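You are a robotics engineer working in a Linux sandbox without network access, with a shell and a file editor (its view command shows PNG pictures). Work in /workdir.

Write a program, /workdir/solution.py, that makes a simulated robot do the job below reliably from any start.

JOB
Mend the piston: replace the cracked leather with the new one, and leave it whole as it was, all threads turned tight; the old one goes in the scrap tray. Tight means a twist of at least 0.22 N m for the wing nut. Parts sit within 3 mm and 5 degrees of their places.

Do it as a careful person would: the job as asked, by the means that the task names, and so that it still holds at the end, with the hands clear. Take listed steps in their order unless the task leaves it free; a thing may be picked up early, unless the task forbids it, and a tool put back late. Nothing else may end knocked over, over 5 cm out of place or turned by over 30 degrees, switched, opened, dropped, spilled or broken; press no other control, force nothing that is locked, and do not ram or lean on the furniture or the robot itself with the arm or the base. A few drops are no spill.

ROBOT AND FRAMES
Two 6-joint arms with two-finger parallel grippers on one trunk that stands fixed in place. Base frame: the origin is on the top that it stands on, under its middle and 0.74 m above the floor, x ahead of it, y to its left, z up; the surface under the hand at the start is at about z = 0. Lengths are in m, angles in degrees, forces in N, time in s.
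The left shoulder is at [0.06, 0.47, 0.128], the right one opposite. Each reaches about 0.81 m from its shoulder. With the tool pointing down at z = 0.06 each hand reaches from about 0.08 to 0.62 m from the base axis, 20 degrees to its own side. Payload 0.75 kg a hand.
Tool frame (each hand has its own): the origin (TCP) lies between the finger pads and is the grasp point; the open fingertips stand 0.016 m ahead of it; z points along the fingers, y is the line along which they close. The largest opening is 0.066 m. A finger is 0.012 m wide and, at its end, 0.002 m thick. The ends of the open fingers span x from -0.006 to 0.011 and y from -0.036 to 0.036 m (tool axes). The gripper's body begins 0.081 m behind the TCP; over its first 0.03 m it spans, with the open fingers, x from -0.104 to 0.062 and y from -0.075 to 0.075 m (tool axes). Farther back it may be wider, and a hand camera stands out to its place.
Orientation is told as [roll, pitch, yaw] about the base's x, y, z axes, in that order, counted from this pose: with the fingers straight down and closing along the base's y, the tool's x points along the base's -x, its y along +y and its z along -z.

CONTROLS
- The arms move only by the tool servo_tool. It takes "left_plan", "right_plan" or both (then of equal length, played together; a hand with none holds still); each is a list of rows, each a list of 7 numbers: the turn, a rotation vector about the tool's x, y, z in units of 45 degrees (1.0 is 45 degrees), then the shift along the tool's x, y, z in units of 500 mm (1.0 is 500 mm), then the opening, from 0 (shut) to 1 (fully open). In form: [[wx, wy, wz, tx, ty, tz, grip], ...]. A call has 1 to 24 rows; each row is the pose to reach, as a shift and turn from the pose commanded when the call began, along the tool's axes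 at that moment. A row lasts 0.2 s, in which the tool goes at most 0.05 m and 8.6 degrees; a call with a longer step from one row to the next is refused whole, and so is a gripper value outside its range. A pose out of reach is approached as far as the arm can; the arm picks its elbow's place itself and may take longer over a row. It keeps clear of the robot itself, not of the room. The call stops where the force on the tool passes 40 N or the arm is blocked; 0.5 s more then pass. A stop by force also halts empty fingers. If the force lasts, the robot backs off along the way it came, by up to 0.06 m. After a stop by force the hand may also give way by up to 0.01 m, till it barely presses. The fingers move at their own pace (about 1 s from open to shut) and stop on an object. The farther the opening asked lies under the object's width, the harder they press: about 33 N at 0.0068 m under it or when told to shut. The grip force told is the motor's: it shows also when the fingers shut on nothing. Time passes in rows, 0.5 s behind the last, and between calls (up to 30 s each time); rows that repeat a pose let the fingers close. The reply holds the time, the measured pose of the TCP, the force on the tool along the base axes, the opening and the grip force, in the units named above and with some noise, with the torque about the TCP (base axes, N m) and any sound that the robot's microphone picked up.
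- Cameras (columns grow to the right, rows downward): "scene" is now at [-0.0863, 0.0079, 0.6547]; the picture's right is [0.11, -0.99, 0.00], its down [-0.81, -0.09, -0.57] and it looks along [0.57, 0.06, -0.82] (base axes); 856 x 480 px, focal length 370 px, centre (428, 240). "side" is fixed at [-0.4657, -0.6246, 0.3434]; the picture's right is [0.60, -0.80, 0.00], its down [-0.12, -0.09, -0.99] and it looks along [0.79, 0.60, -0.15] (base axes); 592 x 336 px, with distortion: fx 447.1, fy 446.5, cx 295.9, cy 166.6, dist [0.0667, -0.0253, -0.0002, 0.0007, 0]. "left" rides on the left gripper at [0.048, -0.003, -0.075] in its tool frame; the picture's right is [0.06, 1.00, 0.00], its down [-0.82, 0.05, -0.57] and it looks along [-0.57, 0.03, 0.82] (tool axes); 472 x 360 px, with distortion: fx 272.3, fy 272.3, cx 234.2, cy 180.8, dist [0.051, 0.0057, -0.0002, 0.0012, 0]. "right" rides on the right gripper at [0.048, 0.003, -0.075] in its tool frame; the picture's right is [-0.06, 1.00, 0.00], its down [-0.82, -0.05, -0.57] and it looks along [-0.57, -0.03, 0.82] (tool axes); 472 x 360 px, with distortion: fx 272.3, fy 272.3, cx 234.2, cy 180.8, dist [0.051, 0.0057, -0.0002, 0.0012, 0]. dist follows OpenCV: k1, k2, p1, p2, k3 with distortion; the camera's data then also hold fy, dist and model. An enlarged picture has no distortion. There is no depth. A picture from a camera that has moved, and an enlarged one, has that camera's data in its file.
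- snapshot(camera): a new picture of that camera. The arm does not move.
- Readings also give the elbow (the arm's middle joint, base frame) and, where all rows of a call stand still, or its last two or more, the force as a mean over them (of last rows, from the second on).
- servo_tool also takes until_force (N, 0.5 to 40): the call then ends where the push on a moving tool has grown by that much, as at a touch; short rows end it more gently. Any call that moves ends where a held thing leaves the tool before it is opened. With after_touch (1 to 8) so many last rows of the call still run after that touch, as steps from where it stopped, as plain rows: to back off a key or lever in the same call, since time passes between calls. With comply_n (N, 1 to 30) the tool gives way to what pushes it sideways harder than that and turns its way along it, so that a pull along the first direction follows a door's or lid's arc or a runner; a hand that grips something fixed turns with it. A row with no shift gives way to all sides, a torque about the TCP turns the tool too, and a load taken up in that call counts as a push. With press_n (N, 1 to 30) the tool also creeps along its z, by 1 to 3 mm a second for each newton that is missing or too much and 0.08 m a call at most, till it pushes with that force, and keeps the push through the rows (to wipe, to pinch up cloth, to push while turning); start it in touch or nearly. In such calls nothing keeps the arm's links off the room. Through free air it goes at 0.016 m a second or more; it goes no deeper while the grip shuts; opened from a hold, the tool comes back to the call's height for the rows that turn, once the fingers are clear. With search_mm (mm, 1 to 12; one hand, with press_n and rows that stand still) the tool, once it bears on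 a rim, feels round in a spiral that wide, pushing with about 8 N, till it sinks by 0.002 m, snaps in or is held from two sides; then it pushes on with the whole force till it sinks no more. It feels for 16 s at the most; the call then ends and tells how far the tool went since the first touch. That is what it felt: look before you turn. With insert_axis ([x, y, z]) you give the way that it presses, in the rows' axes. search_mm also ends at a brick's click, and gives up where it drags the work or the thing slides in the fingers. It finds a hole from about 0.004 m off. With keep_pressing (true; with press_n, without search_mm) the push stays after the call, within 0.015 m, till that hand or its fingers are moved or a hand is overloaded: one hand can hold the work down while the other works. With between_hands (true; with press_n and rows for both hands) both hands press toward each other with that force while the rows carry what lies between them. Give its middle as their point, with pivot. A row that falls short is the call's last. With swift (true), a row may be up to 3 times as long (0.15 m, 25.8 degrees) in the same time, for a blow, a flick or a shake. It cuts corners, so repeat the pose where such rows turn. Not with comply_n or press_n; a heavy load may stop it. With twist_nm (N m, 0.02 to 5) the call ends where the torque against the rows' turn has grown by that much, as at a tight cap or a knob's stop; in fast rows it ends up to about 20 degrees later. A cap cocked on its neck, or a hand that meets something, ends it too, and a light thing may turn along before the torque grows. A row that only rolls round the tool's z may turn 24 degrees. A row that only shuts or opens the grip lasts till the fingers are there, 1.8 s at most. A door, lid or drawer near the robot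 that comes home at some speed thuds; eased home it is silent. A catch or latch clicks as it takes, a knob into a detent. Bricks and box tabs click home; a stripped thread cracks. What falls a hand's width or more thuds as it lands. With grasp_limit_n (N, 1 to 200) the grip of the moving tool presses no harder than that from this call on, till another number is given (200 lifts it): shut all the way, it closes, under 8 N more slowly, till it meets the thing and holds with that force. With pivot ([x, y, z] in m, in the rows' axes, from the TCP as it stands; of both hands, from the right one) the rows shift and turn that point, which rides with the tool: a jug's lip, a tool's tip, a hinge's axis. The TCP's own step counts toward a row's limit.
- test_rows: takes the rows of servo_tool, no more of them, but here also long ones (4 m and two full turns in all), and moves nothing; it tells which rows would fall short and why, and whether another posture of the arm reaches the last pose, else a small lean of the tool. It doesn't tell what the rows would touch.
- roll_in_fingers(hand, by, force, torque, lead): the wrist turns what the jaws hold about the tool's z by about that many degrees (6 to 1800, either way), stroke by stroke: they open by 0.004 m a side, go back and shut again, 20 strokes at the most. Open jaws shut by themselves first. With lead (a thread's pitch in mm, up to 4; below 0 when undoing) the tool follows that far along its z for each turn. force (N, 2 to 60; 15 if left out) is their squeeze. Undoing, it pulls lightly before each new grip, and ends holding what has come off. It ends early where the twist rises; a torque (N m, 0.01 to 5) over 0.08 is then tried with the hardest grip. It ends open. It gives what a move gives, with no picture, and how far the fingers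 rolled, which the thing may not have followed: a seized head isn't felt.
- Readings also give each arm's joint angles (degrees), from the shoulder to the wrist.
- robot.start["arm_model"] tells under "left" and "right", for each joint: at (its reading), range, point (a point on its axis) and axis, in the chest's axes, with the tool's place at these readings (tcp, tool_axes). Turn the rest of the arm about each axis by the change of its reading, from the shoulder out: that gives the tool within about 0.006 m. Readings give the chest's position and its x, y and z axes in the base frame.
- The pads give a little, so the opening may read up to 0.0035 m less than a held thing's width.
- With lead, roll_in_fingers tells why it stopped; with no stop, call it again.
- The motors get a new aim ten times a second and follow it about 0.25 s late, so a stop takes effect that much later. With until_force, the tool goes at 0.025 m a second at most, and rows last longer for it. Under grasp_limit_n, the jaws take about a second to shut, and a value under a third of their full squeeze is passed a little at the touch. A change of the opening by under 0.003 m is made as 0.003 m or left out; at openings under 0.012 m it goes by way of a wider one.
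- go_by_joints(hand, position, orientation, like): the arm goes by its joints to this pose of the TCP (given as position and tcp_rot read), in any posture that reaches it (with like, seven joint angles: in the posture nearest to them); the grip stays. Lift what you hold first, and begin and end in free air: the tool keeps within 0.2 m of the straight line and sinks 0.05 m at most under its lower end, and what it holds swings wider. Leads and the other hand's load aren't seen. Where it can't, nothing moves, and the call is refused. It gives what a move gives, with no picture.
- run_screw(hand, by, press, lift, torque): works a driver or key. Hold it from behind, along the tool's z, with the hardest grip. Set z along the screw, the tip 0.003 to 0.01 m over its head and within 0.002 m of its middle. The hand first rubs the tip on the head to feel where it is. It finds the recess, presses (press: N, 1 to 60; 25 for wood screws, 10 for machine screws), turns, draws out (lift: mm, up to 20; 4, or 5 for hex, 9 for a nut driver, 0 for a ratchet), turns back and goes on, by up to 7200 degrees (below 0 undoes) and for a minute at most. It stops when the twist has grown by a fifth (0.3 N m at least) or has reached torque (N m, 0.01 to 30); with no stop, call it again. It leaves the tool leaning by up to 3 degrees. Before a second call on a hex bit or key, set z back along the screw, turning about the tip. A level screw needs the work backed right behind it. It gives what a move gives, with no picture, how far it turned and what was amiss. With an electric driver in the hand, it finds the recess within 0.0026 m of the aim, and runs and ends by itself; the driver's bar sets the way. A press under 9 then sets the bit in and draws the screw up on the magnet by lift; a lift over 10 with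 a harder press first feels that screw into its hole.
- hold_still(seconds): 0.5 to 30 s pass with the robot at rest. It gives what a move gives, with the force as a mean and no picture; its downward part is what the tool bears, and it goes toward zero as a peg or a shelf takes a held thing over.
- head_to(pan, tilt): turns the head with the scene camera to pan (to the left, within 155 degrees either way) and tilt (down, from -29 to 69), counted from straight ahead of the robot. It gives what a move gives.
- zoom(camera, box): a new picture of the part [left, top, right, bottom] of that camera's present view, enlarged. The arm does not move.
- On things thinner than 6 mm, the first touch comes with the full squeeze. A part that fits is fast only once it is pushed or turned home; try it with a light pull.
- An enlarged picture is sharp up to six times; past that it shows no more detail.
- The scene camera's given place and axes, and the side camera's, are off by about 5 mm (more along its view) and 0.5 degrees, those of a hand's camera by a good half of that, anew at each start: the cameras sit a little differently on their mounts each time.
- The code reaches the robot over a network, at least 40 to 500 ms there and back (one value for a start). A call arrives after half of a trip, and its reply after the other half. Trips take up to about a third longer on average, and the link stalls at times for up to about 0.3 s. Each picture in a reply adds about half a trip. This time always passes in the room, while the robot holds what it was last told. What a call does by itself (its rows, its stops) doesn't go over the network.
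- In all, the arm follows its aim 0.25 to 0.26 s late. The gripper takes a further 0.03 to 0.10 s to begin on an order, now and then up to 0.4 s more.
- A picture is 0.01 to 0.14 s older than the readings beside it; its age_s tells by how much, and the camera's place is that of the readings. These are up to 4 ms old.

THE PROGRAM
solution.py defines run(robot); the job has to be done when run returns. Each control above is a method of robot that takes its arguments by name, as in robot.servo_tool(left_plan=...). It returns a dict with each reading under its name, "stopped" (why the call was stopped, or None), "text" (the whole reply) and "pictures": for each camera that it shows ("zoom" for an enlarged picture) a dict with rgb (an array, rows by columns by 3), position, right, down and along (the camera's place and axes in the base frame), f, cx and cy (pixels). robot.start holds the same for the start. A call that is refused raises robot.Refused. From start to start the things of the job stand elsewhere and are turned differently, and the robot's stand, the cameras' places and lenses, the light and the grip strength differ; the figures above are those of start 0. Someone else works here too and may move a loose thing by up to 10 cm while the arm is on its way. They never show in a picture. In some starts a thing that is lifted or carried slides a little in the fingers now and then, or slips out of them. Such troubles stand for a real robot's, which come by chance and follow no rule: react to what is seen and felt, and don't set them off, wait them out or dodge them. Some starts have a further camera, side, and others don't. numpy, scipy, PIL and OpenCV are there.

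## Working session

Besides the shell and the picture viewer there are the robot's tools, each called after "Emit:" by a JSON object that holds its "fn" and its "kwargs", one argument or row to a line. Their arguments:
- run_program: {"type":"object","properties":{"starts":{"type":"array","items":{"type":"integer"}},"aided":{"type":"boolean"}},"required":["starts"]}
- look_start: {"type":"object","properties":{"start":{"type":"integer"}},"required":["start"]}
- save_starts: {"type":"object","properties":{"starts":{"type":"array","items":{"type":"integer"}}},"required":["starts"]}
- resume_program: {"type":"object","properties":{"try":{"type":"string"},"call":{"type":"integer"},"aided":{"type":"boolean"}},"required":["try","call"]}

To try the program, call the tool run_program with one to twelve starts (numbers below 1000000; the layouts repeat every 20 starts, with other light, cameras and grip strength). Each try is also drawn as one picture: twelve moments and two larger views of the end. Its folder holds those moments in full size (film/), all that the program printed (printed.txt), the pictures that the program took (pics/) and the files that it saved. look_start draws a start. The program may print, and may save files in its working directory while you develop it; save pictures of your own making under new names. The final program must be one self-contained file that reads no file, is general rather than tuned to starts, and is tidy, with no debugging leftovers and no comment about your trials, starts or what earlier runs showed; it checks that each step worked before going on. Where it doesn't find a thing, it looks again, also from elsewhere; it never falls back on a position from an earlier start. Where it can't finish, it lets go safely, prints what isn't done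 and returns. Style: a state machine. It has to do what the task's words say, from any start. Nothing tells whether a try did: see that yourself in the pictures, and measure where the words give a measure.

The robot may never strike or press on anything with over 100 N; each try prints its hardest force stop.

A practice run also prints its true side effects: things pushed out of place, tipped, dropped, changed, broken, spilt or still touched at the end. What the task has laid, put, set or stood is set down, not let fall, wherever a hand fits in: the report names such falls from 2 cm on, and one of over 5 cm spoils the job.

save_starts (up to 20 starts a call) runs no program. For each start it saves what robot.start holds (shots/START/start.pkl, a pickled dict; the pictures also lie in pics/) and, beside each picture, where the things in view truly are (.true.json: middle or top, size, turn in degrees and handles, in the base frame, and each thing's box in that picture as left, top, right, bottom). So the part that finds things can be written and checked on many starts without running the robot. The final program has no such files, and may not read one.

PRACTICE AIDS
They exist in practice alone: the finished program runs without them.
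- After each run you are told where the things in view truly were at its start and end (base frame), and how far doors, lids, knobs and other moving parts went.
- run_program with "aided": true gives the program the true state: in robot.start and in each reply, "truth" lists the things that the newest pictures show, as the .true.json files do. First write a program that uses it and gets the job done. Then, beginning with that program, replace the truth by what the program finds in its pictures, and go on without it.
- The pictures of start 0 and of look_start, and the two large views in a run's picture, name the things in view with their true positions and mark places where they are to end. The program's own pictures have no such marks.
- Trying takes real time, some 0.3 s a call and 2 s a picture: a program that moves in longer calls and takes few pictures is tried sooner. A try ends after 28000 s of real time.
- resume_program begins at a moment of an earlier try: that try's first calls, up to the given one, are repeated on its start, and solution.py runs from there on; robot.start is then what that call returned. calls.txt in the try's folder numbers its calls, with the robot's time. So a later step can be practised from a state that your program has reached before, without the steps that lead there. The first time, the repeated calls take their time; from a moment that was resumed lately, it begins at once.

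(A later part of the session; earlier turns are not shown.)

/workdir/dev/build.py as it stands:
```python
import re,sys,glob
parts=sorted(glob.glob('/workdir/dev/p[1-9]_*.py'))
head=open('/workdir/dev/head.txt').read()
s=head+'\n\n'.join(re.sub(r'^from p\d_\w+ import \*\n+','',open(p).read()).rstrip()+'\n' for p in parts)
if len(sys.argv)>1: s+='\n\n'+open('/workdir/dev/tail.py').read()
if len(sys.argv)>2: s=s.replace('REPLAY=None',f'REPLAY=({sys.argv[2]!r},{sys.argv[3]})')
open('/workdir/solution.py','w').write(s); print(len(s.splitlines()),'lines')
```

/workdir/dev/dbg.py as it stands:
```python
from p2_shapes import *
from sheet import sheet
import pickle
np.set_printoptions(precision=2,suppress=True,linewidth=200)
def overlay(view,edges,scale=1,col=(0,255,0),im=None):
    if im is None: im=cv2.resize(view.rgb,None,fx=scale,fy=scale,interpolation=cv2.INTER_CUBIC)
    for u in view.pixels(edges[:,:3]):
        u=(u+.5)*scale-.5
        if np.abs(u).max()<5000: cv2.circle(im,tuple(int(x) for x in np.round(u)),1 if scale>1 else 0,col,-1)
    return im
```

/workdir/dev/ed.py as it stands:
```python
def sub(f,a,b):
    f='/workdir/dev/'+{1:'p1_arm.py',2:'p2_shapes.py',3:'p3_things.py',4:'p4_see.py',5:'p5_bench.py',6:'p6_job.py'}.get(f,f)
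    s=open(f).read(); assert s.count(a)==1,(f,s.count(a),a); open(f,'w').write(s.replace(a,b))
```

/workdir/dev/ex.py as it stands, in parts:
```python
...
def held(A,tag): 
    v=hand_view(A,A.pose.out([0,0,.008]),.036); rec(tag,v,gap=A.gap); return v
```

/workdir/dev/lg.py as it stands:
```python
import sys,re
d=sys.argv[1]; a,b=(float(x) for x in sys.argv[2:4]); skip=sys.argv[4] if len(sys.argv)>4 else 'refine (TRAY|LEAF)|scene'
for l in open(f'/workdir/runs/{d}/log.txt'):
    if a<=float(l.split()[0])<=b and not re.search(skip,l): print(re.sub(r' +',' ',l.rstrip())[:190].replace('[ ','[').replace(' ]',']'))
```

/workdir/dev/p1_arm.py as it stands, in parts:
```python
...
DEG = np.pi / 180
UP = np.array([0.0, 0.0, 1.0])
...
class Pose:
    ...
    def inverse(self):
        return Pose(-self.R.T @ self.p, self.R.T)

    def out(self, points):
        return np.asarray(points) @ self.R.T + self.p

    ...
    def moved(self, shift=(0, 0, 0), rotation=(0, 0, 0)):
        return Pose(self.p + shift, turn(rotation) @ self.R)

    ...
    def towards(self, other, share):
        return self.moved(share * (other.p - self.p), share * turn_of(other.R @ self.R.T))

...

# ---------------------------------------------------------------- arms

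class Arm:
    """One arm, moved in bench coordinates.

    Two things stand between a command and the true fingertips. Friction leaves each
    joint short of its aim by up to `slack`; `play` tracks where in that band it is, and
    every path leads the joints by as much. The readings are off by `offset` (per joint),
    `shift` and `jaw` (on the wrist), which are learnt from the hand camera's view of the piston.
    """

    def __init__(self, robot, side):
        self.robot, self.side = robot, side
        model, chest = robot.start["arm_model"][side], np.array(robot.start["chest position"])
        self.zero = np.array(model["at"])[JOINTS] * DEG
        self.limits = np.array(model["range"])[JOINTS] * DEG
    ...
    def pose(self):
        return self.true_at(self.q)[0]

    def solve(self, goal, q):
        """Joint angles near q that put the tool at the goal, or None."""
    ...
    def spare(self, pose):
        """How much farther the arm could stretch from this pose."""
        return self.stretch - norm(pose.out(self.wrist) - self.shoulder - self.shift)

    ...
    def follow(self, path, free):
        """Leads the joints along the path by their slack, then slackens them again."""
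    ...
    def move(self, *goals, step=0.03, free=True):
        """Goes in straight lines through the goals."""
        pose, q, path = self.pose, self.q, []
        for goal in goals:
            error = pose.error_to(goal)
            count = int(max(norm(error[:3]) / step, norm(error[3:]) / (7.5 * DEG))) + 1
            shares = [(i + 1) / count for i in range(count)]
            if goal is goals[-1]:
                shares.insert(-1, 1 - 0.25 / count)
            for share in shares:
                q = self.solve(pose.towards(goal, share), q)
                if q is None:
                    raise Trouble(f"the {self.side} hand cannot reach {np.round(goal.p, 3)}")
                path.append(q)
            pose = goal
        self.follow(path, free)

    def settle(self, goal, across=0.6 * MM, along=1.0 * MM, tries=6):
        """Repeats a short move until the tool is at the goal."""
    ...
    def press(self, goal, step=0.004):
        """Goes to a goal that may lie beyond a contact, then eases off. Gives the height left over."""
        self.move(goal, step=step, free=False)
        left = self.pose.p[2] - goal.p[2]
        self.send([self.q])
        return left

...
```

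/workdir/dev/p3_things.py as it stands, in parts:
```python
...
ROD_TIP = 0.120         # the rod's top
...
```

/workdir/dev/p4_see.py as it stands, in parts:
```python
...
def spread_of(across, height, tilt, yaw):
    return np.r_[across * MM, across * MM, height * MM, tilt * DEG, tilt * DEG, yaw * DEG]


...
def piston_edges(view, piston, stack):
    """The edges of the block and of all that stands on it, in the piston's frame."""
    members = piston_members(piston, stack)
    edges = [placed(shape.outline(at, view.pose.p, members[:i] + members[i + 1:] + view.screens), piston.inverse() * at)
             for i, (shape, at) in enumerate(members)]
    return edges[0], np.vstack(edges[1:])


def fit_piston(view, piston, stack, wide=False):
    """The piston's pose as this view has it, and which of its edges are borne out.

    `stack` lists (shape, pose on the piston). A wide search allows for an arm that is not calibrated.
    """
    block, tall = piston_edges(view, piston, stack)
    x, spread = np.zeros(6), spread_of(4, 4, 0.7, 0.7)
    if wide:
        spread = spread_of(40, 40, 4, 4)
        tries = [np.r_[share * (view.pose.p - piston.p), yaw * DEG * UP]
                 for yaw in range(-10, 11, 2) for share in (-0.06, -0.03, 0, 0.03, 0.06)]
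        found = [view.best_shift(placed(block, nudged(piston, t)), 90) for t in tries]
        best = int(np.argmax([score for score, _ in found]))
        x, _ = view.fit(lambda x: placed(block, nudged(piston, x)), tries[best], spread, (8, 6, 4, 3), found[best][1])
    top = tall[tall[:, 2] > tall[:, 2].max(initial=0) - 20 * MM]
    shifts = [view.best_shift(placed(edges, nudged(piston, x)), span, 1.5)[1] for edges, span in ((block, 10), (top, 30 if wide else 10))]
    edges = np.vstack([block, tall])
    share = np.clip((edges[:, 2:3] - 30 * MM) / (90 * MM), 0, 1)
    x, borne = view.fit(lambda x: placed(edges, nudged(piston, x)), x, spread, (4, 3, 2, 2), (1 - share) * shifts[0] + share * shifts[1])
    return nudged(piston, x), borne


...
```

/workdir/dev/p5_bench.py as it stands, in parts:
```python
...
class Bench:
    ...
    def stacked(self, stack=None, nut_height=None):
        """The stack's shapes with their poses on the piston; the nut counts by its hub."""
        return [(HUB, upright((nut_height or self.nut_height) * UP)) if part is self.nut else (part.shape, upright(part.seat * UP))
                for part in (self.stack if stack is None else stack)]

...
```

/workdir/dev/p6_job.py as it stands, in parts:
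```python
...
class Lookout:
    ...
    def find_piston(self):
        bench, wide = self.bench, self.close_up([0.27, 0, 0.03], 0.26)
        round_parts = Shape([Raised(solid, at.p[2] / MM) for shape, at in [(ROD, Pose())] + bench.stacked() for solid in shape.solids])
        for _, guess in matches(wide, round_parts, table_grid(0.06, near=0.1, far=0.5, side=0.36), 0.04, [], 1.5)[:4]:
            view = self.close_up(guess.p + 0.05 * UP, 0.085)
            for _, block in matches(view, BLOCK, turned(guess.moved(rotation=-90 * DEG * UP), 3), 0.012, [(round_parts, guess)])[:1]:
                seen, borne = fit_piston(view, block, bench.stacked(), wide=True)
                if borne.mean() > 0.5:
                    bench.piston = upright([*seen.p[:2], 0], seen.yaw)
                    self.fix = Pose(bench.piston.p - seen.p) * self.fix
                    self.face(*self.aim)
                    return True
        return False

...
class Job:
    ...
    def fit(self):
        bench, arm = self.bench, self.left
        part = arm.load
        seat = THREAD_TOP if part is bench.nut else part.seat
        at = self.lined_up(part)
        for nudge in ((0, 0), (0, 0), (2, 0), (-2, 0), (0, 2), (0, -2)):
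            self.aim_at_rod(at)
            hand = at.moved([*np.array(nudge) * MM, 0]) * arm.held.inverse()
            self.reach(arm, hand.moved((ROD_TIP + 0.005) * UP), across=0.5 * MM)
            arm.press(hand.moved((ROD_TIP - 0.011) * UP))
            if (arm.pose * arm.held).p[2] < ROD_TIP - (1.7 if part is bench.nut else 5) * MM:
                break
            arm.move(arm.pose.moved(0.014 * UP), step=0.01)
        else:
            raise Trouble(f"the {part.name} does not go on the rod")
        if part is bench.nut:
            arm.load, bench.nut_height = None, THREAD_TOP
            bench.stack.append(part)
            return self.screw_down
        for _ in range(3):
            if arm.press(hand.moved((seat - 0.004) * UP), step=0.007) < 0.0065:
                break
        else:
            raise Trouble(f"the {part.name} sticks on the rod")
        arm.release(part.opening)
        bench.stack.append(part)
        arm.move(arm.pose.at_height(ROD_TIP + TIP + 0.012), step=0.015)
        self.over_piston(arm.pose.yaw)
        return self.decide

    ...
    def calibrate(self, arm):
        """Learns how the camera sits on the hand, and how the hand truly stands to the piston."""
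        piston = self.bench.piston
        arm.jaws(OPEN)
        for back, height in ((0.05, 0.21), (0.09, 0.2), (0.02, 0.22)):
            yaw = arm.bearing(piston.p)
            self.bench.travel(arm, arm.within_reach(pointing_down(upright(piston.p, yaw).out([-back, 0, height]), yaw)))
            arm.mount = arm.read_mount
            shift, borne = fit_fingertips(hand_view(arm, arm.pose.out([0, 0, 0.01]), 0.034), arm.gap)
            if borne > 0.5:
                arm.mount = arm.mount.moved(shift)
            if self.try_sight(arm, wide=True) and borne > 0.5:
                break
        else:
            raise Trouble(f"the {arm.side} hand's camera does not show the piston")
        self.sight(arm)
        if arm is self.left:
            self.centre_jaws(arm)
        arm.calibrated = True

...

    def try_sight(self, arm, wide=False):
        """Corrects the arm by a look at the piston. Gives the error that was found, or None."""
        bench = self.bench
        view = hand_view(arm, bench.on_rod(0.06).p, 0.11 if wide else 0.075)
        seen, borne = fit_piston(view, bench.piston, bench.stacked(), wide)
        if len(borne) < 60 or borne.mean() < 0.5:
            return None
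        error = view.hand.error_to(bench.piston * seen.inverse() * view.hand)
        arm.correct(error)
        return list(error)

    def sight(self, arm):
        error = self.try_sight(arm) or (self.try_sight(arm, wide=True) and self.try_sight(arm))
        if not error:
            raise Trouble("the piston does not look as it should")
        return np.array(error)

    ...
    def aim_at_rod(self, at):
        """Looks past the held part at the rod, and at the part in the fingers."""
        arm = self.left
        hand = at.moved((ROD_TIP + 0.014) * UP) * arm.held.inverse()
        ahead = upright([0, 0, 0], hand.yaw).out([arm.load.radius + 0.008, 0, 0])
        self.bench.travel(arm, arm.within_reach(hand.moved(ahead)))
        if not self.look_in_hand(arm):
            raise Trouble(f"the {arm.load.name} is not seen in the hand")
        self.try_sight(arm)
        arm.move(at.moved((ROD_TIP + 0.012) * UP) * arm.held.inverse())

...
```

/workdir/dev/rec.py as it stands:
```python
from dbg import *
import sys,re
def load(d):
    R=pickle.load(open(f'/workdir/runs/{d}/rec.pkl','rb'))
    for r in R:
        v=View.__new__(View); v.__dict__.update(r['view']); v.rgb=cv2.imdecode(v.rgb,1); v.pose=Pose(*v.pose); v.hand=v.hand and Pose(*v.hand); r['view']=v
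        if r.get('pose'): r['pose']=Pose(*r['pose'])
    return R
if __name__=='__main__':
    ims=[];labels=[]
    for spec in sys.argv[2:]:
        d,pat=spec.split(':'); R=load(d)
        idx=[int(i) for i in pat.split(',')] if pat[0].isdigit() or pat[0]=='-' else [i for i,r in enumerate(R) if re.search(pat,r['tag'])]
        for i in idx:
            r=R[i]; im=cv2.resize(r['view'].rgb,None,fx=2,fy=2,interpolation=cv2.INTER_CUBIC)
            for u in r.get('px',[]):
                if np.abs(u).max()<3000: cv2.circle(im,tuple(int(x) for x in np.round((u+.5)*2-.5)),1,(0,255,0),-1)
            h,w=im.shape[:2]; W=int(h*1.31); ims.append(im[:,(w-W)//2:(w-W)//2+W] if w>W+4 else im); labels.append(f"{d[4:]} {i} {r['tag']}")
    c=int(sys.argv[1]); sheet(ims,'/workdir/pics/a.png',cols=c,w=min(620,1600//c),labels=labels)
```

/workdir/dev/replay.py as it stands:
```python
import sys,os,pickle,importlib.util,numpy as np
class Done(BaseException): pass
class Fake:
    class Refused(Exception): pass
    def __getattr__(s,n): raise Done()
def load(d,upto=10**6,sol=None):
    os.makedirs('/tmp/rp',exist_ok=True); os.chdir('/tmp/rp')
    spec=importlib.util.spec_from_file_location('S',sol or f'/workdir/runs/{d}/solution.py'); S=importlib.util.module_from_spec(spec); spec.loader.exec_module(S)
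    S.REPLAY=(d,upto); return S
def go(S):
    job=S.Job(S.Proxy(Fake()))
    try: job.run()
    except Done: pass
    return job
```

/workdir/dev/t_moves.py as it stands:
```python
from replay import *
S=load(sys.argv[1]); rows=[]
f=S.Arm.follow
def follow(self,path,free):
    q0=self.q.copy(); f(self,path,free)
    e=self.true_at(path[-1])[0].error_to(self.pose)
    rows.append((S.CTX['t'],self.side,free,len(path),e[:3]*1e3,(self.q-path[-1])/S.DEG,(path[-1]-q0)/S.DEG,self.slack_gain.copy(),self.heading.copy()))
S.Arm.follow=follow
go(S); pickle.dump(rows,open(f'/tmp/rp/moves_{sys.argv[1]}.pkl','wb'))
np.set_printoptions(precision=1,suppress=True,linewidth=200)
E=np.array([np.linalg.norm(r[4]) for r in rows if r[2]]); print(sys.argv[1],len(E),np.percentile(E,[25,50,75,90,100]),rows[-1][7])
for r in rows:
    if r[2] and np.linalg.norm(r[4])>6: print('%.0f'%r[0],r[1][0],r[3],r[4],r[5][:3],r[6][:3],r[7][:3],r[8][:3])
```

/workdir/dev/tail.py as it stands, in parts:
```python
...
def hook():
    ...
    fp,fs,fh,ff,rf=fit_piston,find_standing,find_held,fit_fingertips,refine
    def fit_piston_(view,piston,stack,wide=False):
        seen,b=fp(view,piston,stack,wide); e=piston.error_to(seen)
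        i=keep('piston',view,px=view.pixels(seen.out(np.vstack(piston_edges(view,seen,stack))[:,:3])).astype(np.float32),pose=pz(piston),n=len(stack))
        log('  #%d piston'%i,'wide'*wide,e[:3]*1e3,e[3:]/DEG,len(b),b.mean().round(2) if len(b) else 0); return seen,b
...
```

```bash
cd /workdir/dev; sed -i "s/S.CTX\['t'\]/self.reply['time_s']/" t_moves.py; (python3 t_moves.py 014_start2 | grep -v Trouble > /tmp/o2 & python3 t_moves.py 014_start4 | grep -v Trouble > /tmp/o4; wait) 2>&1 | tail -3; cat /tmp/o2 /tmp/o4 | tr -s ' '
```

```text
The piston is mended.
014_start2 181 [ 1.3 1.9 2.8 4.2 18.7] [1.1 1.1 1.3 0.6 1.2 0.6]
328 r 23 [ 1.8 2.6 -18.4] [ 0.3 2.5 -0.9] [ 66.7 64.5 -84.5] [1.1 1. 1. ] [ 1. 1. -1.]
334 r 10 [-0.2 -0.7 7. ] [ 0.2 -1. 0.4] [ 15.9 -11.5 44.2] [1.1 1. 1. ] [1. 1. 1.]
478 l 11 [-0. -3. 7.3] [ 0.2 -0.8 -0.5] [-12. -13.5 40.3] [0.9 1.1 1.3] [-1. 1. 1.]
565 l 18 [ -0.3 2.3 -10.3] [0.3 0.9 0.6] [ 53.5 44.4 -39.5] [1. 1.1 1.3] [1. 1. 1.]
600 l 18 [ 0.8 1.8 -5.7] [ 0.1 0.9 -0.3] [ 53.1 44.7 -40. ] [1. 1.1 1.3] [1. 1. 1.]
640 l 18 [ -0.2 3.7 -11.4] [0. 0.9 0.8] [ 54.8 42.6 -36.7] [1. 1.1 1.1] [1. 1. 1.]
678 l 18 [-2.2 3. -9.4] [0.3 0.7 0.7] [ 54.7 42.6 -36.7] [1. 1.2 1.1] [1. 1. 1.]
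718 l 18 [ 3.4 2.3 -10.9] [-0.2 1.5 -0.1] [ 54.8 42.9 -36.5] [0.9 1.2 1.2] [1. 1. 1.]
The piston is mended.
014_start4 174 [ 1.4 2. 2.8 4. 14.8] [0.6 1. 0.9 0.6 0.8 0.6]
34 l 14 [ 0.4 -1.2 -14.7] [0. 1.6 0.1] [ 0.8 13.7 -14.4] [1. 1. 1.] [ 1. -1. 1.]
318 r 21 [ 1.3 -1.2 -10.8] [0.1 1. 0.5] [ 65.6 46.4 -53.6] [0.8 1. 1. ] [1. 1. 1.]
375 l 15 [1.9 0.4 6.8] [-0.1 -0.2 -1. ] [ 8.8 42.4 -81.5] [0.6 1.1 1.4] [ 1. -1. 1.]
377 l 3 [-0. 0.4 -9.1] [0.1 0.8 0.4] [ 3.6 -4.7 10. ] [0.6 1.1 1.4] [ 1. -1. 1.]
384 l 2 [0.2 0.2 6.2] [-0. -0.6 -0.1] [-0.1 -0.1 -0.1] [0.6 1.1 1.1] [ 1. -1. -1.]
453 l 17 [ 4.5 3.6 -3. ] [-0.3 0.5 -0.1] [64.4 30.6 -4.8] [0.6 0.9 1. ] [1. 1. 1.]
463 l 12 [-2. 0.1 7.6] [ 0.1 -0.3 -0.9] [ -3.4 30.3 -67.6] [0.7 1. 0.9] [-1. -1. 1.]
466 l 3 [ 2. -0.9 -10.6] [-0.1 1.2 -0. ] [ 2.6 -5.7 12.1] [0.8 1. 0.9] [ 1. -1. 1.]
500 l 3 [-0.8 0.6 -6.5] [ 0.1 0.8 -0.1] [ 0. -2.9 -3.8] [0.9 1. 0.8] [ 1. -1. -1.]
553 l 20 [ 0.4 -0.7 6.5] [-0.2 -0.6 -0.2] [-17.3 3.7 -23.9] [0.8 0.9 0.8] [-1. -1. 1.]
555 l 3 [-1.5 -0.3 -6.9] [0.2 0.6 0.3] [ 4.7 0.8 -0.3] [0.7 0.9 0.8] [1. 1. 1.]
```

```bash
cd /workdir/dev; python3 - <<'E'
from ed import sub
sub(1,'''            shares = [(i + 1) / count for i in range(count)]
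            if goal is goals[-1]:
                shares.insert(-1, 1 - 0.25 / count)
            for share in shares:
                q = self.solve(pose.towards(goal, share), q)
''','''            for i in range(count):
                q = self.solve(pose.towards(goal, (i + 1) / count), q)
''')
sub(1,'''        self.follow(path, free)

''','''        self.follow(eased([self.q] + path), free)

''')
sub(1,'''# ---------------------------------------------------------------- arms

''','''# ---------------------------------------------------------------- arms

def eased(path):
    """The steps of a joint path, made ever shorter towards its end so that the arm does not overshoot."""
    steps, left = [], 0.0
    for end, start in zip(path[::-1], path[-2::-1]):
        length, share = max(np.abs((end - start)[:3]).max(), 1e-6), 0.0
        while share < 0.95:
            steps.append(end + share * (start - end))
            share += (0.4 * DEG + 0.45 * (left + share * length)) / length
        left += length
    return steps[::-1]


''')
sub(4,'''def fit_piston(view, piston, stack, wide=False):
    """The piston's pose as this view has it, and which of its edges are borne out.

    `stack` lists (shape, pose on the piston). A wide search allows for an arm that is not calibrated.
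    """
    block, tall = piston_edges(view, piston, stack)
    x, spread = np.zeros(6), spread_of(4, 4, 0.7, 0.7)
    if wide:
        spread = spread_of(40, 40, 4, 4)
''','''WIDE, NEAR, LEVEL = spread_of(40, 40, 4, 4), spread_of(4, 4, 0.7, 0.7), spread_of(4, 0.02, 0.005, 0.7)


def fit_piston(view, piston, stack, spread=NEAR):
    """The piston's pose as this view has it, and which of its edges are borne out.

    `stack` lists (shape, pose on the piston). WIDE allows for an arm that is not calibrated;
    LEVEL is for a view that shows too little to tell height and tilt.
    """
    block, tall = piston_edges(view, piston, stack)
    x, wide = np.zeros(6), spread is WIDE
    if wide:
''')
sub(6,'bench.stacked(), wide=True)\n                if borne','bench.stacked(), WIDE)\n                if borne')
sub(6,'if self.try_sight(arm, wide=True) and borne','if self.try_sight(arm, WIDE) and borne')
sub(6,'def try_sight(self, arm, wide=False)','def try_sight(self, arm, spread=NEAR)')
sub(6,'0.11 if wide else 0.075','0.11 if spread is WIDE else 0.075')
sub(6,'bench.stacked(), wide)\n','bench.stacked(), spread)\n')
sub(6,'(self.try_sight(arm, wide=True) and self','(self.try_sight(arm, WIDE) and self')
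sub(6,'''        self.try_sight(arm)
        arm.move(at.moved((ROD_TIP + 0.012) * UP) * arm.held.inverse())''','''        self.try_sight(arm, LEVEL)
        arm.move(at.moved((ROD_TIP + 0.018) * UP) * arm.held.inverse())''')
sub(6,'hand = at.moved((ROD_TIP + 0.014) * UP) * arm.held.inverse()','hand = at.moved((ROD_TIP + 0.022) * UP) * arm.held.inverse()')
sub(6,'''            arm.press(hand.moved((ROD_TIP - 0.011) * UP))
''','''            arm.press(hand.moved(max(ROD_TIP - 0.011, seat - 0.003) * UP))
''')
sub(6,'''            if arm.press(hand.moved((seat - 0.004) * UP), step=0.007) < 0.0065:''','''            if arm.press(hand.moved((seat - 0.004) * UP), step=0.007) < 0.009:''')
sub('tail.py','''    def fit_piston_(view,piston,stack,wide=False):
        seen,b=fp(view,piston,stack,wide);''','''    def fit_piston_(view,piston,stack,spread=NEAR):
        wide=spread is WIDE; seen,b=fp(view,piston,stack,spread);''')
E
python3 build.py d; python3 -c "
from p1_arm import *
p=[np.r_[i*4*DEG,np.zeros(5)] for i in range(6)]
print(np.round([q[0]/DEG for q in eased(p)],2)); p=[np.r_[i*.3*DEG,np.zeros(5)] for i in range(2)]; print(np.round([q[0]/DEG for q in eased(p)],2))"
```

```text
1582 lines
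[ 4.    8.   12.   13.8  16.   16.96 18.18 19.02 19.6  20.  ]
[0.3]
```

Emit:
{"fn": "run_program", "kwargs": {
  "starts": [5,6,7,8,9,10,11,12],
  "aided": true
}}

```text
start 5: the program ran to its end; ended at 801 s after 476 calls; force stops 1, the hardest at 40 N; side effects: none; picture: runs/015_start5/film.png
truly, at the start (base frame, m): new leather middle [0.407, 0.064, 0.009], turned 50.0 degrees; brass spreader middle [0.32, 0.0, 0.079], turned -90.0 degrees; iron valve weight middle [0.32, 0.0, 0.099], turned -90.0 degrees; wing nut middle [0.32, 0.0, 0.12], turned -90.0 degrees; cracked leather middle [0.32, 0.0, 0.071], turned -90.0 degrees; scrap tray top [0.417, -0.264, 0.004], turned -79.0 degrees; scrap tray middle [0.417, -0.264, 0.013], turned -79.0 degrees; piston leaflet middle [0.628, 0.121, 0.133], turned -100.0 degrees
truly, at the end (base frame, m): new leather middle [0.32, -0.001, 0.071], turned 49.0 degrees; brass spreader middle [0.32, -0.001, 0.079], turned -94.0 degrees; iron valve weight middle [0.32, -0.001, 0.099], turned -106.0 degrees; wing nut middle [0.32, 0.0, 0.12], turned -31.0 degrees; cracked leather middle [0.417, -0.264, 0.013], turned 175.0 degrees; scrap tray top [0.417, -0.264, 0.004], turned -79.0 degrees; scrap tray middle [0.417, -0.264, 0.013], turned -79.0 degrees
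Trouble: the spreader sticks on the rod
Trouble: the left hand does not get to its place
The piston is mended.

start 6: the program ran to its end; ended at 352 s after 189 calls; force stops 0; side effects: piston leather old is still touched; picture: runs/015_start6/film.png
truly, at the start (base frame, m): new leather middle [0.116, 0.306, 0.009], turned 133.0 degrees; brass spreader middle [0.17, 0.15, 0.079], turned -90.0 degrees; iron valve weight middle [0.17, 0.15, 0.099], turned -90.0 degrees; wing nut middle [0.17, 0.15, 0.12], turned -90.0 degrees; cracked leather middle [0.17, 0.15, 0.071], turned -90.0 degrees; scrap tray top [0.164, -0.12, 0.004], turned -116.0 degrees; piston leaflet middle [0.444, 0.212, 0.133], turned -87.0 degrees
truly, at the end (base frame, m): new leather middle [0.116, 0.306, 0.009], turned 133.0 degrees; brass spreader middle [0.118, 0.029, 0.013], turned -75.0 degrees; iron valve weight middle [0.237, 0.27, 0.007], turned -70.0 degrees; wing nut middle [0.239, 0.018, 0.014], turned -75.0 degrees; cracked leather middle [0.197, -0.129, 0.105], turned -95.0 degrees; scrap tray top [0.164, -0.12, 0.004], turned -116.0 degrees; scrap tray middle [0.164, -0.12, 0.013], turned -116.0 degrees; piston leaflet middle [0.444, 0.212, 0.133], turned -87.0 degrees
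Trouble: the tray is not where it was
Trouble: the right hand cannot reach [ 0.2 -0.3  0.2]
Trouble: the right hand cannot reach [ 0.2 -0.3  0.2]
Trouble: the right hand cannot reach [ 0.2 -0.3  0.2]
Trouble: the right hand cannot reach [ 0.2 -0.3  0.2]
Trouble: the right hand cannot reach [ 0.2 -0.3  0.2]
Trouble: the right hand cannot reach [ 0.2 -0.3  0.2]
Trouble: the right hand cannot reach [ 0.2 -0.3  0.2]
Trouble: the right hand cannot reach [ 0.2 -0.3  0.2]
Trouble: the right hand cannot reach [ 0.2 -0.3  0.2]
Trouble: the right hand cannot reach [ 0.2 -0.3  0.2]
Trouble: the right hand cannot reach [ 0.2 -0.3  0.2]
Trouble: the right hand cannot reach [ 0.2 -0.3  0.2]
Trouble: the right hand cannot reach [ 0.2 -0.3  0.2]
Trouble: the right hand cannot reach [ 0.2 -0.3  0.2]
Trouble: the right hand cannot reach [ 0.2 -0.1  0.1]
Not done: the new leather is not on the piston; the spreader is not on the piston; the weight is not on the piston; the wing nut is not on the piston; the cracked leather is not in the tray; the wing nut is not tight

start 7: the program ran to its end; ended at 694 s after 413 calls; force stops 0; side effects: none; picture: runs/015_start7/film.png
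truly, at the start (base frame, m): new leather middle [0.203, 0.2, 0.009], turned 34.0 degrees; brass spreader middle [0.22, 0.0, 0.079], turned -90.0 degrees; iron valve weight middle [0.22, 0.0, 0.099], turned -90.0 degrees; wing nut middle [0.22, 0.0, 0.12], turned -90.0 degrees; cracked leather middle [0.22, 0.0, 0.071], turned -90.0 degrees; scrap tray top [0.232, -0.163, 0.004], turned -100.0 degrees; scrap tray middle [0.232, -0.163, 0.013], turned -100.0 degrees; piston leaflet middle [0.489, 0.084, 0.133], turned -82.0 degrees
truly, at the end (base frame, m): new leather middle [0.221, 0.0, 0.071], turned 89.0 degrees; brass spreader middle [0.219, 0.001, 0.079], turned -79.0 degrees; iron valve weight middle [0.22, 0.001, 0.099], turned -145.0 degrees; wing nut middle [0.22, 0.0, 0.12], turned -3.0 degrees; cracked leather middle [0.234, -0.16, 0.013], turned -81.0 degrees; scrap tray top [0.232, -0.163, 0.004], turned -100.0 degrees; scrap tray middle [0.232, -0.163, 0.013], turned -100.0 degrees
Trouble: the cracked leather is not where it was
The piston is mended.

start 8: the program ran to its end; ended at 728 s after 435 calls; force stops 0; side effects: none; picture: runs/015_start8/film.png
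truly, at the start (base frame, m): new leather middle [0.243, 0.327, 0.009], turned 32.0 degrees; brass spreader middle [0.27, 0.15, 0.079], turned -90.0 degrees; iron valve weight middle [0.27, 0.15, 0.099], turned -90.0 degrees; wing nut middle [0.27, 0.15, 0.12], turned -90.0 degrees; cracked leather middle [0.27, 0.15, 0.071], turned -90.0 degrees; scrap tray top [0.222, -0.161, 0.004], turned -51.0 degrees
truly, at the end (base frame, m): new leather middle [0.271, 0.149, 0.071], turned 82.0 degrees; brass spreader middle [0.271, 0.149, 0.079], turned 122.0 degrees; iron valve weight middle [0.271, 0.149, 0.099], turned -89.0 degrees; wing nut middle [0.27, 0.15, 0.12], turned 12.0 degrees; cracked leather middle [0.223, -0.16, 0.013], turned 175.0 degrees; scrap tray top [0.222, -0.161, 0.004], turned -51.0 degrees; scrap tray middle [0.222, -0.161, 0.013], turned -51.0 degrees
Trouble: the spreader has left the left hand
Trouble: the cracked leather is not where it was
The piston is mended.

start 9: the program ran to its end; ended at 714 s after 382 calls; force stops 0; side effects: none; picture: runs/015_start9/film.png
truly, at the start (base frame, m): new leather middle [0.379, 0.026, 0.009], turned 1.0 degrees; brass spreader middle [0.27, 0.0, 0.079], turned -90.0 degrees; iron valve weight middle [0.27, 0.0, 0.099], turned -90.0 degrees; wing nut middle [0.27, 0.0, 0.12], turned -90.0 degrees; cracked leather middle [0.27, 0.0, 0.071], turned -90.0 degrees; scrap tray top [0.339, -0.283, 0.004], turned -105.0 degrees; scrap tray middle [0.339, -0.283, 0.013], turned -105.0 degrees; piston leaflet middle [0.567, 0.114, 0.133], turned -79.0 degrees
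truly, at the end (base frame, m): new leather middle [0.27, 0.0, 0.071], turned -19.0 degrees; brass spreader middle [0.27, 0.0, 0.079], turned -95.0 degrees; iron valve weight middle [0.27, 0.001, 0.099], turned -77.0 degrees; wing nut middle [0.27, 0.0, 0.12], turned 3.0 degrees; cracked leather middle [0.339, -0.283, 0.013], turned -116.0 degrees; scrap tray top [0.339, -0.283, 0.004], turned -105.0 degrees; scrap tray middle [0.339, -0.283, 0.013], turned -105.0 degrees
The piston is mended.

start 10: the program ran to its end; ended at 683 s after 385 calls; force stops 0; side effects: none; picture: runs/015_start10/film.png
truly, at the start (base frame, m): new leather middle [0.244, 0.221, 0.009], turned 107.0 degrees; brass spreader middle [0.27, 0.1, 0.079], turned -90.0 degrees; iron valve weight middle [0.27, 0.1, 0.099], turned -90.0 degrees; wing nut middle [0.27, 0.1, 0.12], turned -90.0 degrees; cracked leather middle [0.27, 0.1, 0.071], turned -90.0 degrees; scrap tray top [0.237, -0.2, 0.004], turned -118.0 degrees; piston leaflet middle [0.551, 0.136, 0.133], turned -80.0 degrees; scrap tray middle [0.237, -0.2, 0.013], turned -118.0 degrees
truly, at the end (base frame, m): new leather middle [0.271, 0.099, 0.071], turned 172.0 degrees; brass spreader middle [0.27, 0.1, 0.079], turned -91.0 degrees; iron valve weight middle [0.27, 0.099, 0.099], turned -91.0 degrees; wing nut middle [0.203, 0.055, 0.014], turned -87.0 degrees; cracked leather middle [0.238, -0.2, 0.013], turned -84.0 degrees; scrap tray top [0.237, -0.2, 0.004], turned -118.0 degrees; scrap tray middle [0.237, -0.2, 0.013], turned -118.0 degrees; piston leaflet middle [0.551, 0.136, 0.133], turned -80.0 degrees
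Trouble: the weight has left the left hand
Trouble: the spreader has left the left hand
Trouble: no hand can get at the wing nut
Trouble: no hand can get at the wing nut
Trouble: no hand can get at the wing nut
Trouble: no hand can get at the wing nut
Trouble: no hand can get at the wing nut
Trouble: no hand can get at the wing nut
Trouble: no hand can get at the wing nut
Trouble: no hand can get at the wing nut
Trouble: no hand can get at the wing nut
Trouble: no hand can get at the wing nut
Trouble: no hand can get at the wing nut
Trouble: no hand can get at the wing nut
Trouble: no hand can get at the wing nut
Not done: the wing nut is not on the piston; the wing nut is not tight

start 11: the program ran to its end; ended at 741 s after 378 calls; force stops 0; side effects: none; picture: runs/015_start11/film.png
truly, at the start (base frame, m): new leather middle [0.436, 0.249, 0.009], turned 50.0 degrees; brass spreader middle [0.32, 0.05, 0.079], turned -90.0 degrees; iron valve weight middle [0.32, 0.05, 0.099], turned -90.0 degrees; wing nut middle [0.32, 0.05, 0.12], turned -90.0 degrees; cracked leather middle [0.32, 0.05, 0.071], turned -90.0 degrees; scrap tray top [0.267, -0.154, 0.004], turned -99.0 degrees; scrap tray middle [0.267, -0.154, 0.013], turned -99.0 degrees; piston leaflet middle [0.642, -0.031, 0.133], turned -76.0 degrees
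truly, at the end (base frame, m): new leather middle [0.321, 0.05, 0.071], turned 75.0 degrees; brass spreader middle [0.321, 0.05, 0.079], turned -86.0 degrees; iron valve weight middle [0.32, 0.05, 0.099], turned -90.0 degrees; wing nut middle [0.32, 0.05, 0.12], turned -48.0 degrees; cracked leather middle [0.268, -0.154, 0.013], turned 106.0 degrees; scrap tray top [0.267, -0.154, 0.004], turned -99.0 degrees; scrap tray middle [0.267, -0.154, 0.013], turned -99.0 degrees
The piston is mended.

start 12: the program ran to its end; ended at 339 s after 195 calls; force stops 0; side effects: piston leather old is still touched; picture: runs/015_start12/film.png
truly, at the start (base frame, m): new leather middle [0.263, 0.043, 0.009], turned -68.0 degrees; brass spreader middle [0.22, 0.15, 0.079], turned -90.0 degrees; iron valve weight middle [0.22, 0.15, 0.099], turned -90.0 degrees; wing nut middle [0.22, 0.15, 0.12], turned -90.0 degrees; cracked leather middle [0.22, 0.15, 0.071], turned -90.0 degrees; scrap tray top [0.247, -0.115, 0.004], turned -64.0 degrees; piston leaflet middle [0.482, 0.225, 0.133], turned -85.0 degrees
truly, at the end (base frame, m): new leather middle [0.263, 0.043, 0.009], turned -68.0 degrees; brass spreader middle [0.146, 0.026, 0.013], turned -165.0 degrees; iron valve weight middle [0.327, 0.113, 0.007], turned -90.0 degrees; wing nut middle [0.101, 0.145, 0.014], turned -105.0 degrees; cracked leather middle [0.101, -0.055, 0.055], turned -107.0 degrees; scrap tray top [0.247, -0.115, 0.004], turned -64.0 degrees; scrap tray middle [0.247, -0.115, 0.013], turned -64.0 degrees; piston leaflet middle [0.482, 0.225, 0.133], turned -85.0 degrees
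Trouble: the right hand cannot reach [ 0.1 -0.1  0.1]
Trouble: the right hand cannot reach [ 0.2 -0.2  0.1]
Trouble: the right hand cannot reach [ 0.2 -0.2  0.1]
Trouble: the right hand cannot reach [ 0.2 -0.2  0.1]
Trouble: the right hand cannot reach [ 0.2 -0.2  0.1]
Trouble: the right hand cannot reach [ 0.2 -0.2  0.1]
Trouble: the right hand cannot reach [ 0.2 -0.2  0.1]
Trouble: the right hand cannot reach [ 0.2 -0.2  0.1]
Trouble: the right hand cannot reach [ 0.2 -0.2  0.1]
Trouble: the right hand cannot reach [ 0.2 -0.2  0.1]
Trouble: the right hand cannot reach [ 0.2 -0.2  0.1]
Trouble: the right hand cannot reach [ 0.2 -0.2  0.1]
Trouble: the right hand cannot reach [ 0.2 -0.2  0.1]
Trouble: the right hand cannot reach [ 0.2 -0.2  0.1]
Trouble: the right hand cannot reach [ 0.2 -0.2  0.1]
Trouble: the right hand cannot reach [ 0.2 -0.1  0.1]
Not done: the new leather is not on the piston; the spreader is not on the piston; the weight is not on the piston; the wing nut is not on the piston; the cracked leather is not in the tray; the wing nut is not tight
```

```bash
cd /workdir; for s in 5 11 9; do echo == $s; grep -A40 PULL_TIGHT runs/015_start$s/log.txt | awk '/roll/{printf "%s:%s ",$(NF-3),$(NF-1)} /true wing/{print}' | tr -s ' '; grep -B3 PULL_TIGHT runs/015_start$s/log.txt | tr -s ' ' | cut -c1-150; done; python3 dev/lg.py 015_start6 325 341 | head -30;  python3 dev/lg.py 015_start12 320 339 | head -14
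```

```text
== 5
34.5:0.20 32.6:0.30 30.3:0.34 27.5:0.35 25.0:0.35 22.4:0.26 20.1:0.30 17.5:0.27 15.0:0.30 12.0:0.15 9.9:0.21 6.2:0.00 3.8:-0.03 1.5:0.07 -0.9:0.04 -3.1:0.15 -5.0:0.27 -7.0:0.41 -8.9:0.53 -11.3:0.61 -11.6:0.52 -13.5:0.70 -13.8:0.66 788 true wing nut [320. 0. 120.] -31.0 0
750 shut left [318.6 -1.9 124.9] yaw 30 lean 0.6 q6 89 0.0233
751 !! left call 442 ['stopped in row 7 (left hand): the torque grew by the amount asked; the commanded pose is now the measured one'] gap 0.0235
751 roll -179 [319.3 -2.7 124.4] q6 34.5 Tz -0.33 0.0235
751 PULL_TIGHT call 442 [None, None] 4 cpu 47
== 11
13.5:0.12 11.7:0.33 9.8:0.39 7.4:0.57 7.1:0.46 5.1:0.52 2.3:0.52 -0.2:0.54 -2.6:0.48 -5.4:0.47 -7.8:0.46 -11.1:0.20 -13.6:0.25 -16.0:0.30 -18.2:0.31 -21.4:0.18 -23.3:0.31 -25.2:0.55 -25.3:0.44 -27.0:0.59 -27.2:0.56 727 true wing nut [320. 50. 120.] -48.0 0
684 shut left [324.3 45.1 125.3] yaw 33 lean 0.3 q6 90 0.0231
686 !! left call 346 ['stopped in row 9 (left hand): the torque grew by the amount asked; the commanded pose is now the measured one'] gap 0.0231
686 roll -180 [324.4 45.6 125.1] q6 13.5 Tz -0.45 0.0231
686 PULL_TIGHT call 346 [None, None] 4 cpu 36
== 9
71.4:0.19 69.4:0.36 67.1:0.45 65.0:0.47 62.1:0.44 59.6:0.47 56.8:0.38 54.2:0.39 51.1:0.18 48.4:0.17 46.4:0.14 44.0:0.21 41.6:0.29 39.8:0.55 39.5:0.48 38.1:0.64 37.7:0.57 700 true wing nut [270. 0. 120.] 3.0 0
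668 shut left [271.9 4. 124.4] yaw 26 lean 0.2 q6 90 0.023
669 !! left call 354 ['stopped in row 3 (left hand): the torque grew by the amount asked; the commanded pose is now the measured one'] gap 0.023
669 roll -180 [271.7 3.8 124.4] q6 71.4 Tz -0.27 0.023
669 PULL_TIGHT call 354 [None, None] 4 cpu 36
327 shut right [96.8 -51.4 23.5] yaw 150 lean 26.0 q6 -95 0.0546
330 true cracked leather [89. -48. 53.] -101.0 1
330 #28 held CUP [7.9 0. 21.8] d [1.3 0. -0.3] [0.5 0.2 1.4] 0.57
330 SCRAP call 171 [None, 'cracked leather'] 0 cpu 22
330 #29 held CUP [7.8 0. 21.9] d [-0.1 -0. 0.1] [0.7 -0. 1.3] 0.57
335 true cracked leather [196. -129. 105.] -95.0 0
335 TROUBLE Trouble('the tray is not where it was') call 174 ['scrap:1140']
335 RECOVER call 174 [None, 'cracked leather'] 0 cpu 23
337 shut right [202.7 -134.7 119.1] yaw 156 lean 26.7 q6 -109 0.0546
337 SURVEY call 175 [None, 'cracked leather'] 0 cpu 23
337 TROUBLE Trouble('the right hand cannot reach [0.2 -0.3 0.2]') call 175 ['survey:1072', 'rest:1262', 'travel:922', 'move:270']
337 RECOVER call 175 [None, 'cracked leather'] 0 cpu 23
338 shut right [202.7 -134.7 119.1] yaw 156 lean 26.7 q6 -109 0.0546
338 SURVEY call 176 [None, 'cracked leather'] 0 cpu 23
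338 TROUBLE Trouble('the right hand cannot reach [0.2 -0.3 0.2]') call 176 ['survey:1072', 'rest:1262', 'travel:922', 'move:270']
338 RECOVER call 176 [None, 'cracked leather'] 0 cpu 23
339 shut right [202.7 -134.7 119.1] yaw 156 lean 26.6 q6 -109 0.0546
339 SURVEY call 177 [None, 'cracked leather'] 0 cpu 23
339 TROUBLE Trouble('the right hand cannot reach [0.2 -0.3 0.2]') call 177 ['survey:1072', 'rest:1262', 'travel:922', 'move:270']
339 RECOVER call 177 [None, 'cracked leather'] 0 cpu 24
340 shut right [202.7 -134.7 119.1] yaw 156 lean 26.6 q6 -109 0.0546
340 SURVEY call 178 [None, 'cracked leather'] 0 cpu 24
340 TROUBLE Trouble('the right hand cannot reach [0.2 -0.3 0.2]') call 178 ['survey:1072', 'rest:1262', 'travel:922', 'move:270']
340 RECOVER call 178 [None, 'cracked leather'] 0 cpu 24
341 shut right [202.8 -134.7 119.1] yaw 156 lean 26.6 q6 -109 0.0546
341 SURVEY call 179 [None, 'cracked leather'] 0 cpu 24
341 TROUBLE Trouble('the right hand cannot reach [0.2 -0.3 0.2]') call 179 ['survey:1072', 'rest:1262', 'travel:922', 'move:270']
341 RECOVER call 179 [None, 'cracked leather'] 0 cpu 24
321 true cracked leather [100. -57. 53.] -106.0 0
321 #28 held CUP [-0.8 0. 20.5] d [-0.2 0. -0.2] [-0.4 0.6 1.2] 0.82
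321 SCRAP call 179 [None, 'cracked leather'] 0 cpu 23
321 #29 held CUP [-0.8 0. 20.6] d [-0. -0. 0.1] [0. 0. -0.9] 0.84
321 TROUBLE Trouble('the right hand cannot reach [0.1 -0.1 0.1]') call 180 ['scrap:1134', 'travel:922', 'move:270']
321 RECOVER call 180 [None, 'cracked leather'] 0 cpu 24
324 shut right [101.7 -51.3 65.3] yaw -15 lean 0.4 q6 98 0.0547
324 SURVEY call 181 [None, 'cracked leather'] 0 cpu 24
324 TROUBLE Trouble('the right hand cannot reach [0.2 -0.2 0.1]') call 181 ['survey:1072', 'rest:1262', 'travel:922', 'move:270']
324 RECOVER call 181 [None, 'cracked leather'] 0 cpu 24
325 shut right [101.7 -51.1 65.5] yaw -15 lean 0.3 q6 98 0.0547
325 SURVEY call 182 [None, 'cracked leather'] 0 cpu 24
325 TROUBLE Trouble('the right hand cannot reach [0.2 -0.2 0.1]') call 182 ['survey:1072', 'rest:1262', 'travel:922', 'move:270']
325 RECOVER call 182 [None, 'cracked leather'] 0 cpu 24
```

```bash
cd /workdir; grep -h "TROUBLE" runs/015_start{5,7,8,10}/log.txt | uniq -f1 | cut -c1-200 | head -12; grep "true wing" runs/015_start10/log.txt | tr -s ' '
```

```text
279 TROUBLE Trouble('the spreader sticks on the rod') call 163 ['take_off:1116', 'lift_off:1433']
594 TROUBLE Trouble('the left hand does not get to its place') call 354 ['fit:1171', 'reach:1282']
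326 TROUBLE Trouble('the cracked leather is not where it was') call 189 ['fetch:1154', 'home_in:1378']
281 TROUBLE Trouble('the spreader has left the left hand') call 165 ['park:1124', 'set_down:1438', 'travel:922', 'move:273', 'follow:248']
359 TROUBLE Trouble('the cracked leather is not where it was') call 213 ['fetch:1154', 'home_in:1378']
211 TROUBLE Trouble('the weight has left the left hand') call 107 ['take_off:1116', 'lift_off:1427', 'w:1542', 'press:286', 'move:273', 'follow:248']
497 TROUBLE Trouble('the spreader has left the left hand') call 266 ['fetch:1159', 'move:273', 'follow:248']
609 TROUBLE Trouble('no hand can get at the wing nut') call 333 ['fetch:1151']
616 TROUBLE Trouble('no hand can get at the wing nut') call 339 ['fetch:1151']
616 TROUBLE Trouble('no hand can get at the wing nut') call 343 ['fetch:1151']
616 TROUBLE Trouble('no hand can get at the wing nut') call 347 ['fetch:1151']
616 TROUBLE Trouble('no hand can get at the wing nut') call 351 ['fetch:1151']
7 true wing nut [270. 100. 120.] -90.0 0
172 true wing nut [271. 100. 147.] 30.0 0
180 true wing nut [152. 109. 61.] -90.0 1
196 true wing nut [151. 108. 14.] -90.0 0
368 true wing nut [203. 55. 14.] -87.0 0
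```

```bash
cd /workdir/dev; cat > t_dbg.py <<'E'
from replay import *
S=load(sys.argv[1],int(sys.argv[2])); np.set_printoptions(precision=2,suppress=True,linewidth=200)
sv=S.Arm.solve
def solve(self,goal,q):
    r=sv(self,goal,q)
    if r is None:
        lim=self.limits; self.limits=lim*0+[-9,9]; r2=sv(self,goal,q); self.limits=lim
        print('fail',goal.p*1e3,goal.yaw/S.DEG,goal.lean/S.DEG,'from',q/S.DEG,'to',r2 if r2 is None else r2/S.DEG,self.spare(goal))
    return r
S.Arm.solve=solve
j=go(S); print(j.right.limits.T/S.DEG,j.right.q/S.DEG,j.right.stretch,j.right.wrist,j.right.shoulder)
E
python3 t_dbg.py 015_start6 175 & python3 t_dbg.py 015_start12 180; wait; python3 rec.py 3 015_start6:28,29,-1
```

```text
Trouble: the tray is not where it was
fail [ 238.42 -257.67  162.8 ] -128.95179029059076 16.912124056620986 from [  51.51   -1.76  107.05    4.21   90.16 -170.13] to [  51.14   -3.63  108.36    2.01   90.02 -177.  ] 0.2009658208489265
Trouble: the right hand cannot reach [ 0.24 -0.26  0.16]
[[-175. -104.    2. -175. -105. -175.]
 [ 175.   70.  178.  175.  126.  175.]] [  54.1    6.7  107.    29.    71.5 -109.4] 0.5986435344713803 [-0.  -0.  -0.2] [ 0.06 -0.47  0.13]
fail [131.79 -71.2   86.21] -98.09646512623824 0.5000168868405448 from [ 81.21  14.07  99.6   -0.97  65.85 170.11] to [ 80.81  13.77  99.82  -0.94  65.9  176.63] 0.16507720477813453
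Trouble: the right hand cannot reach [ 0.13 -0.07  0.09]
[[-175. -104.    2. -175. -105. -175.]
 [ 175.   70.  178.  175.  126.  175.]] [85.6 18.2 97.7 -1.4 63.8 98.4] 0.5986208057648739 [-0.  -0.  -0.2] [ 0.06 -0.47  0.13]
```

```bash
cd /workdir; python3 dev/lg.py 015_start8 262 296; echo; python3 dev/lg.py 015_start10 205 222; echo;  python3 dev/lg.py 015_start5 245 300; echo;  python3 dev/lg.py 015_start5 570 596
```

```text
272 shut left [265.8 150.3 93.6] yaw 3 lean 0.1 q6 57 0.0253
277 press left [265.2 151.1 132.6] left -1.8 F [-4.1 7. -5.3]
277 true brass spreader [269. 151. 146.] -90.0 1
277 #17 held SPREADER [-0. 0.1 27.6] d [0.2 0.1 0.1] [-0.1 -0.1 0.] 0.88
277 PARK call 163 ['spreader', None] 1 cpu 19
277 #18 held SPREADER [0. 0.1 27.6] d [0. -0. -0.] [0. -0. -0.1] 0.89
281 !! left call 165 ['stopped in row 9 (left hand): the held thing left the tool; the commanded pose is now the measured one'] gap 0.0
281 TROUBLE Trouble('the spreader has left the left hand') call 165 ['park:1124', 'set_down:1438', 'travel:922', 'move:273', 'follow:248']
281 RECOVER call 165 ['spreader', None] 1 cpu 20
282 shut left [269.4 65.4 129.9] yaw -44 lean 0.9 q6 16 0.0
283 SURVEY call 167 [None, None] 1 cpu 20
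289 true brass spreader [279. 35. 13.] 61.0 0
289 #19 piston [-0.6 -0.3 1.] [0.1 0.2 -0.1] 569 0.88
289 #20 piston [-0.6 -0.3 1.] [0.1 0.2 -0.1] 801 0.64
289 TAKE_OFF call 178 [None, None] 1 cpu 26

209 shut left [282.3 98.1 111.8] yaw 1 lean 0.1 q6 62 0.0393
211 !! left call 107 ['stopped in row 5 (left hand): the held thing left the tool; the commanded pose is now the measured one'] gap 0.0
211 TROUBLE Trouble('the weight has left the left hand') call 107 ['take_off:1116', 'lift_off:1427', 'w:1542', 'press:286', 'move:273', 'follow:248']
211 RECOVER call 107 ['weight', None] 2 cpu 17
212 shut left [283. 97.9 139.2] yaw 1 lean 0.2 q6 62 0.0
216 SURVEY call 110 [None, None] 2 cpu 17
222 #13 piston [-0.6 -0.2 0.7] [-0. -0.2 -0.] 803 0.61
222 #14 piston [0. 0. -0.] [0.1 -0.5 0.] 804 0.85
222 TAKE_OFF call 118 [None, None] 3 cpu 21

249 unsettled left [-0.2 1.3 -1.4]
250 shut left [320.9 -2.1 95.4] yaw -1 lean 0.2 q6 58 0.0256
254 press left [318.9 -2. 119.6] left -13.6 F [1.9 -2.7 1.8]
254 true brass spreader [320. -1. 133.] -90.0 2
254 #17 held SPREADER [0.8 -0.3 29.7] d [-0.3 -0.3 0.4] [0.6 -0. -0.1] 0.82
258 press left [319.2 -1.9 101.7] left -13.6 F [-0.5 2. 0.1]
261 press left [318.6 -2.7 116.1] left -15.8 F [-1.6 6.3 -1.]
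261 true brass spreader [319. -2. 130.] -90.0 3
261 #18 held SPREADER [0.7 -0.3 29.7] d [-0.1 0. -0.] [-0. -0.3 0.] 0.84
264 press left [319.4 -1.3 93.8] left -18.3 F [-4.4 6.8 -2.2]
268 press left [319.3 -2.3 117.4] left -13.9 F [-5.9 11.4 -4.]
268 #19 held SPREADER [0.5 -0.2 29.7] d [-0.2 0. -0.] [-0.1 -0.5 0.2] 0.83
272 press left [319.1 -1.1 95.] left -18.2 F [2.7 -2.9 2.9]
275 press left [319.5 -3.2 116.5] left -16.0 F [0.7 -0.6 2.]
275 #20 held SPREADER [0.4 -0.2 29.7] d [-0.1 0. 0.] [-0.1 -0.3 0.] 0.81
279 press left [319.5 -1.2 96.1] left -16.6 F [-3.7 7.4 -1.2]
279 TROUBLE Trouble('the spreader sticks on the rod') call 163 ['take_off:1116', 'lift_off:1433']
279 RECOVER call 163 ['spreader', None] 1 cpu 20
279 shut left [321.1 -2.3 125.3] yaw -1 lean 3.2 q6 58 0.0255
282 SURVEY call 165 ['spreader', None] 1 cpu 20
291 true brass spreader [302. 471. 198.] -90.0 1
291 PARK call 173 ['spreader', None] 1 cpu 24
291 #25 held SPREADER [0.3 -0.1 29.6] d [-0.1 0.1 -0.1] [-0.2 -0.3 0.1] 0.85

572 shut left [194.8 -0.9 17.1] yaw -90 lean 0.1 q6 -18 0.0232
574 true wing nut [196. 4. 55.] -90.0 1
574 #63 held NUT [0.1 0. 19.] d [0.3 0. 0.1] [-0.4 -1. -0.3] 0.82
574 FIT call 342 ['wing nut', None] 3 cpu 40
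581 true wing nut [352. 14. 158.] 30.0 1
581 #64 held NUT [-0.2 0.1 19.4] d [-0.3 0.1 0.3] [-0.2 -0. 0.] 0.76
581 #65 piston [-0.2 0.2 -0.] [-0. -0. 0.] 425 0.72
594 unsettled left [0.1 -0.8 -5.4]
594 TROUBLE Trouble('the left hand does not get to its place') call 354 ['fit:1171', 'reach:1282']
594 RECOVER call 354 ['wing nut', None] 3 cpu 41
594 shut left [319.7 -2.8 150.] yaw 29 lean 1.1 q6 88 0.0232
596 SURVEY call 356 ['wing nut', None] 3 cpu 41
```

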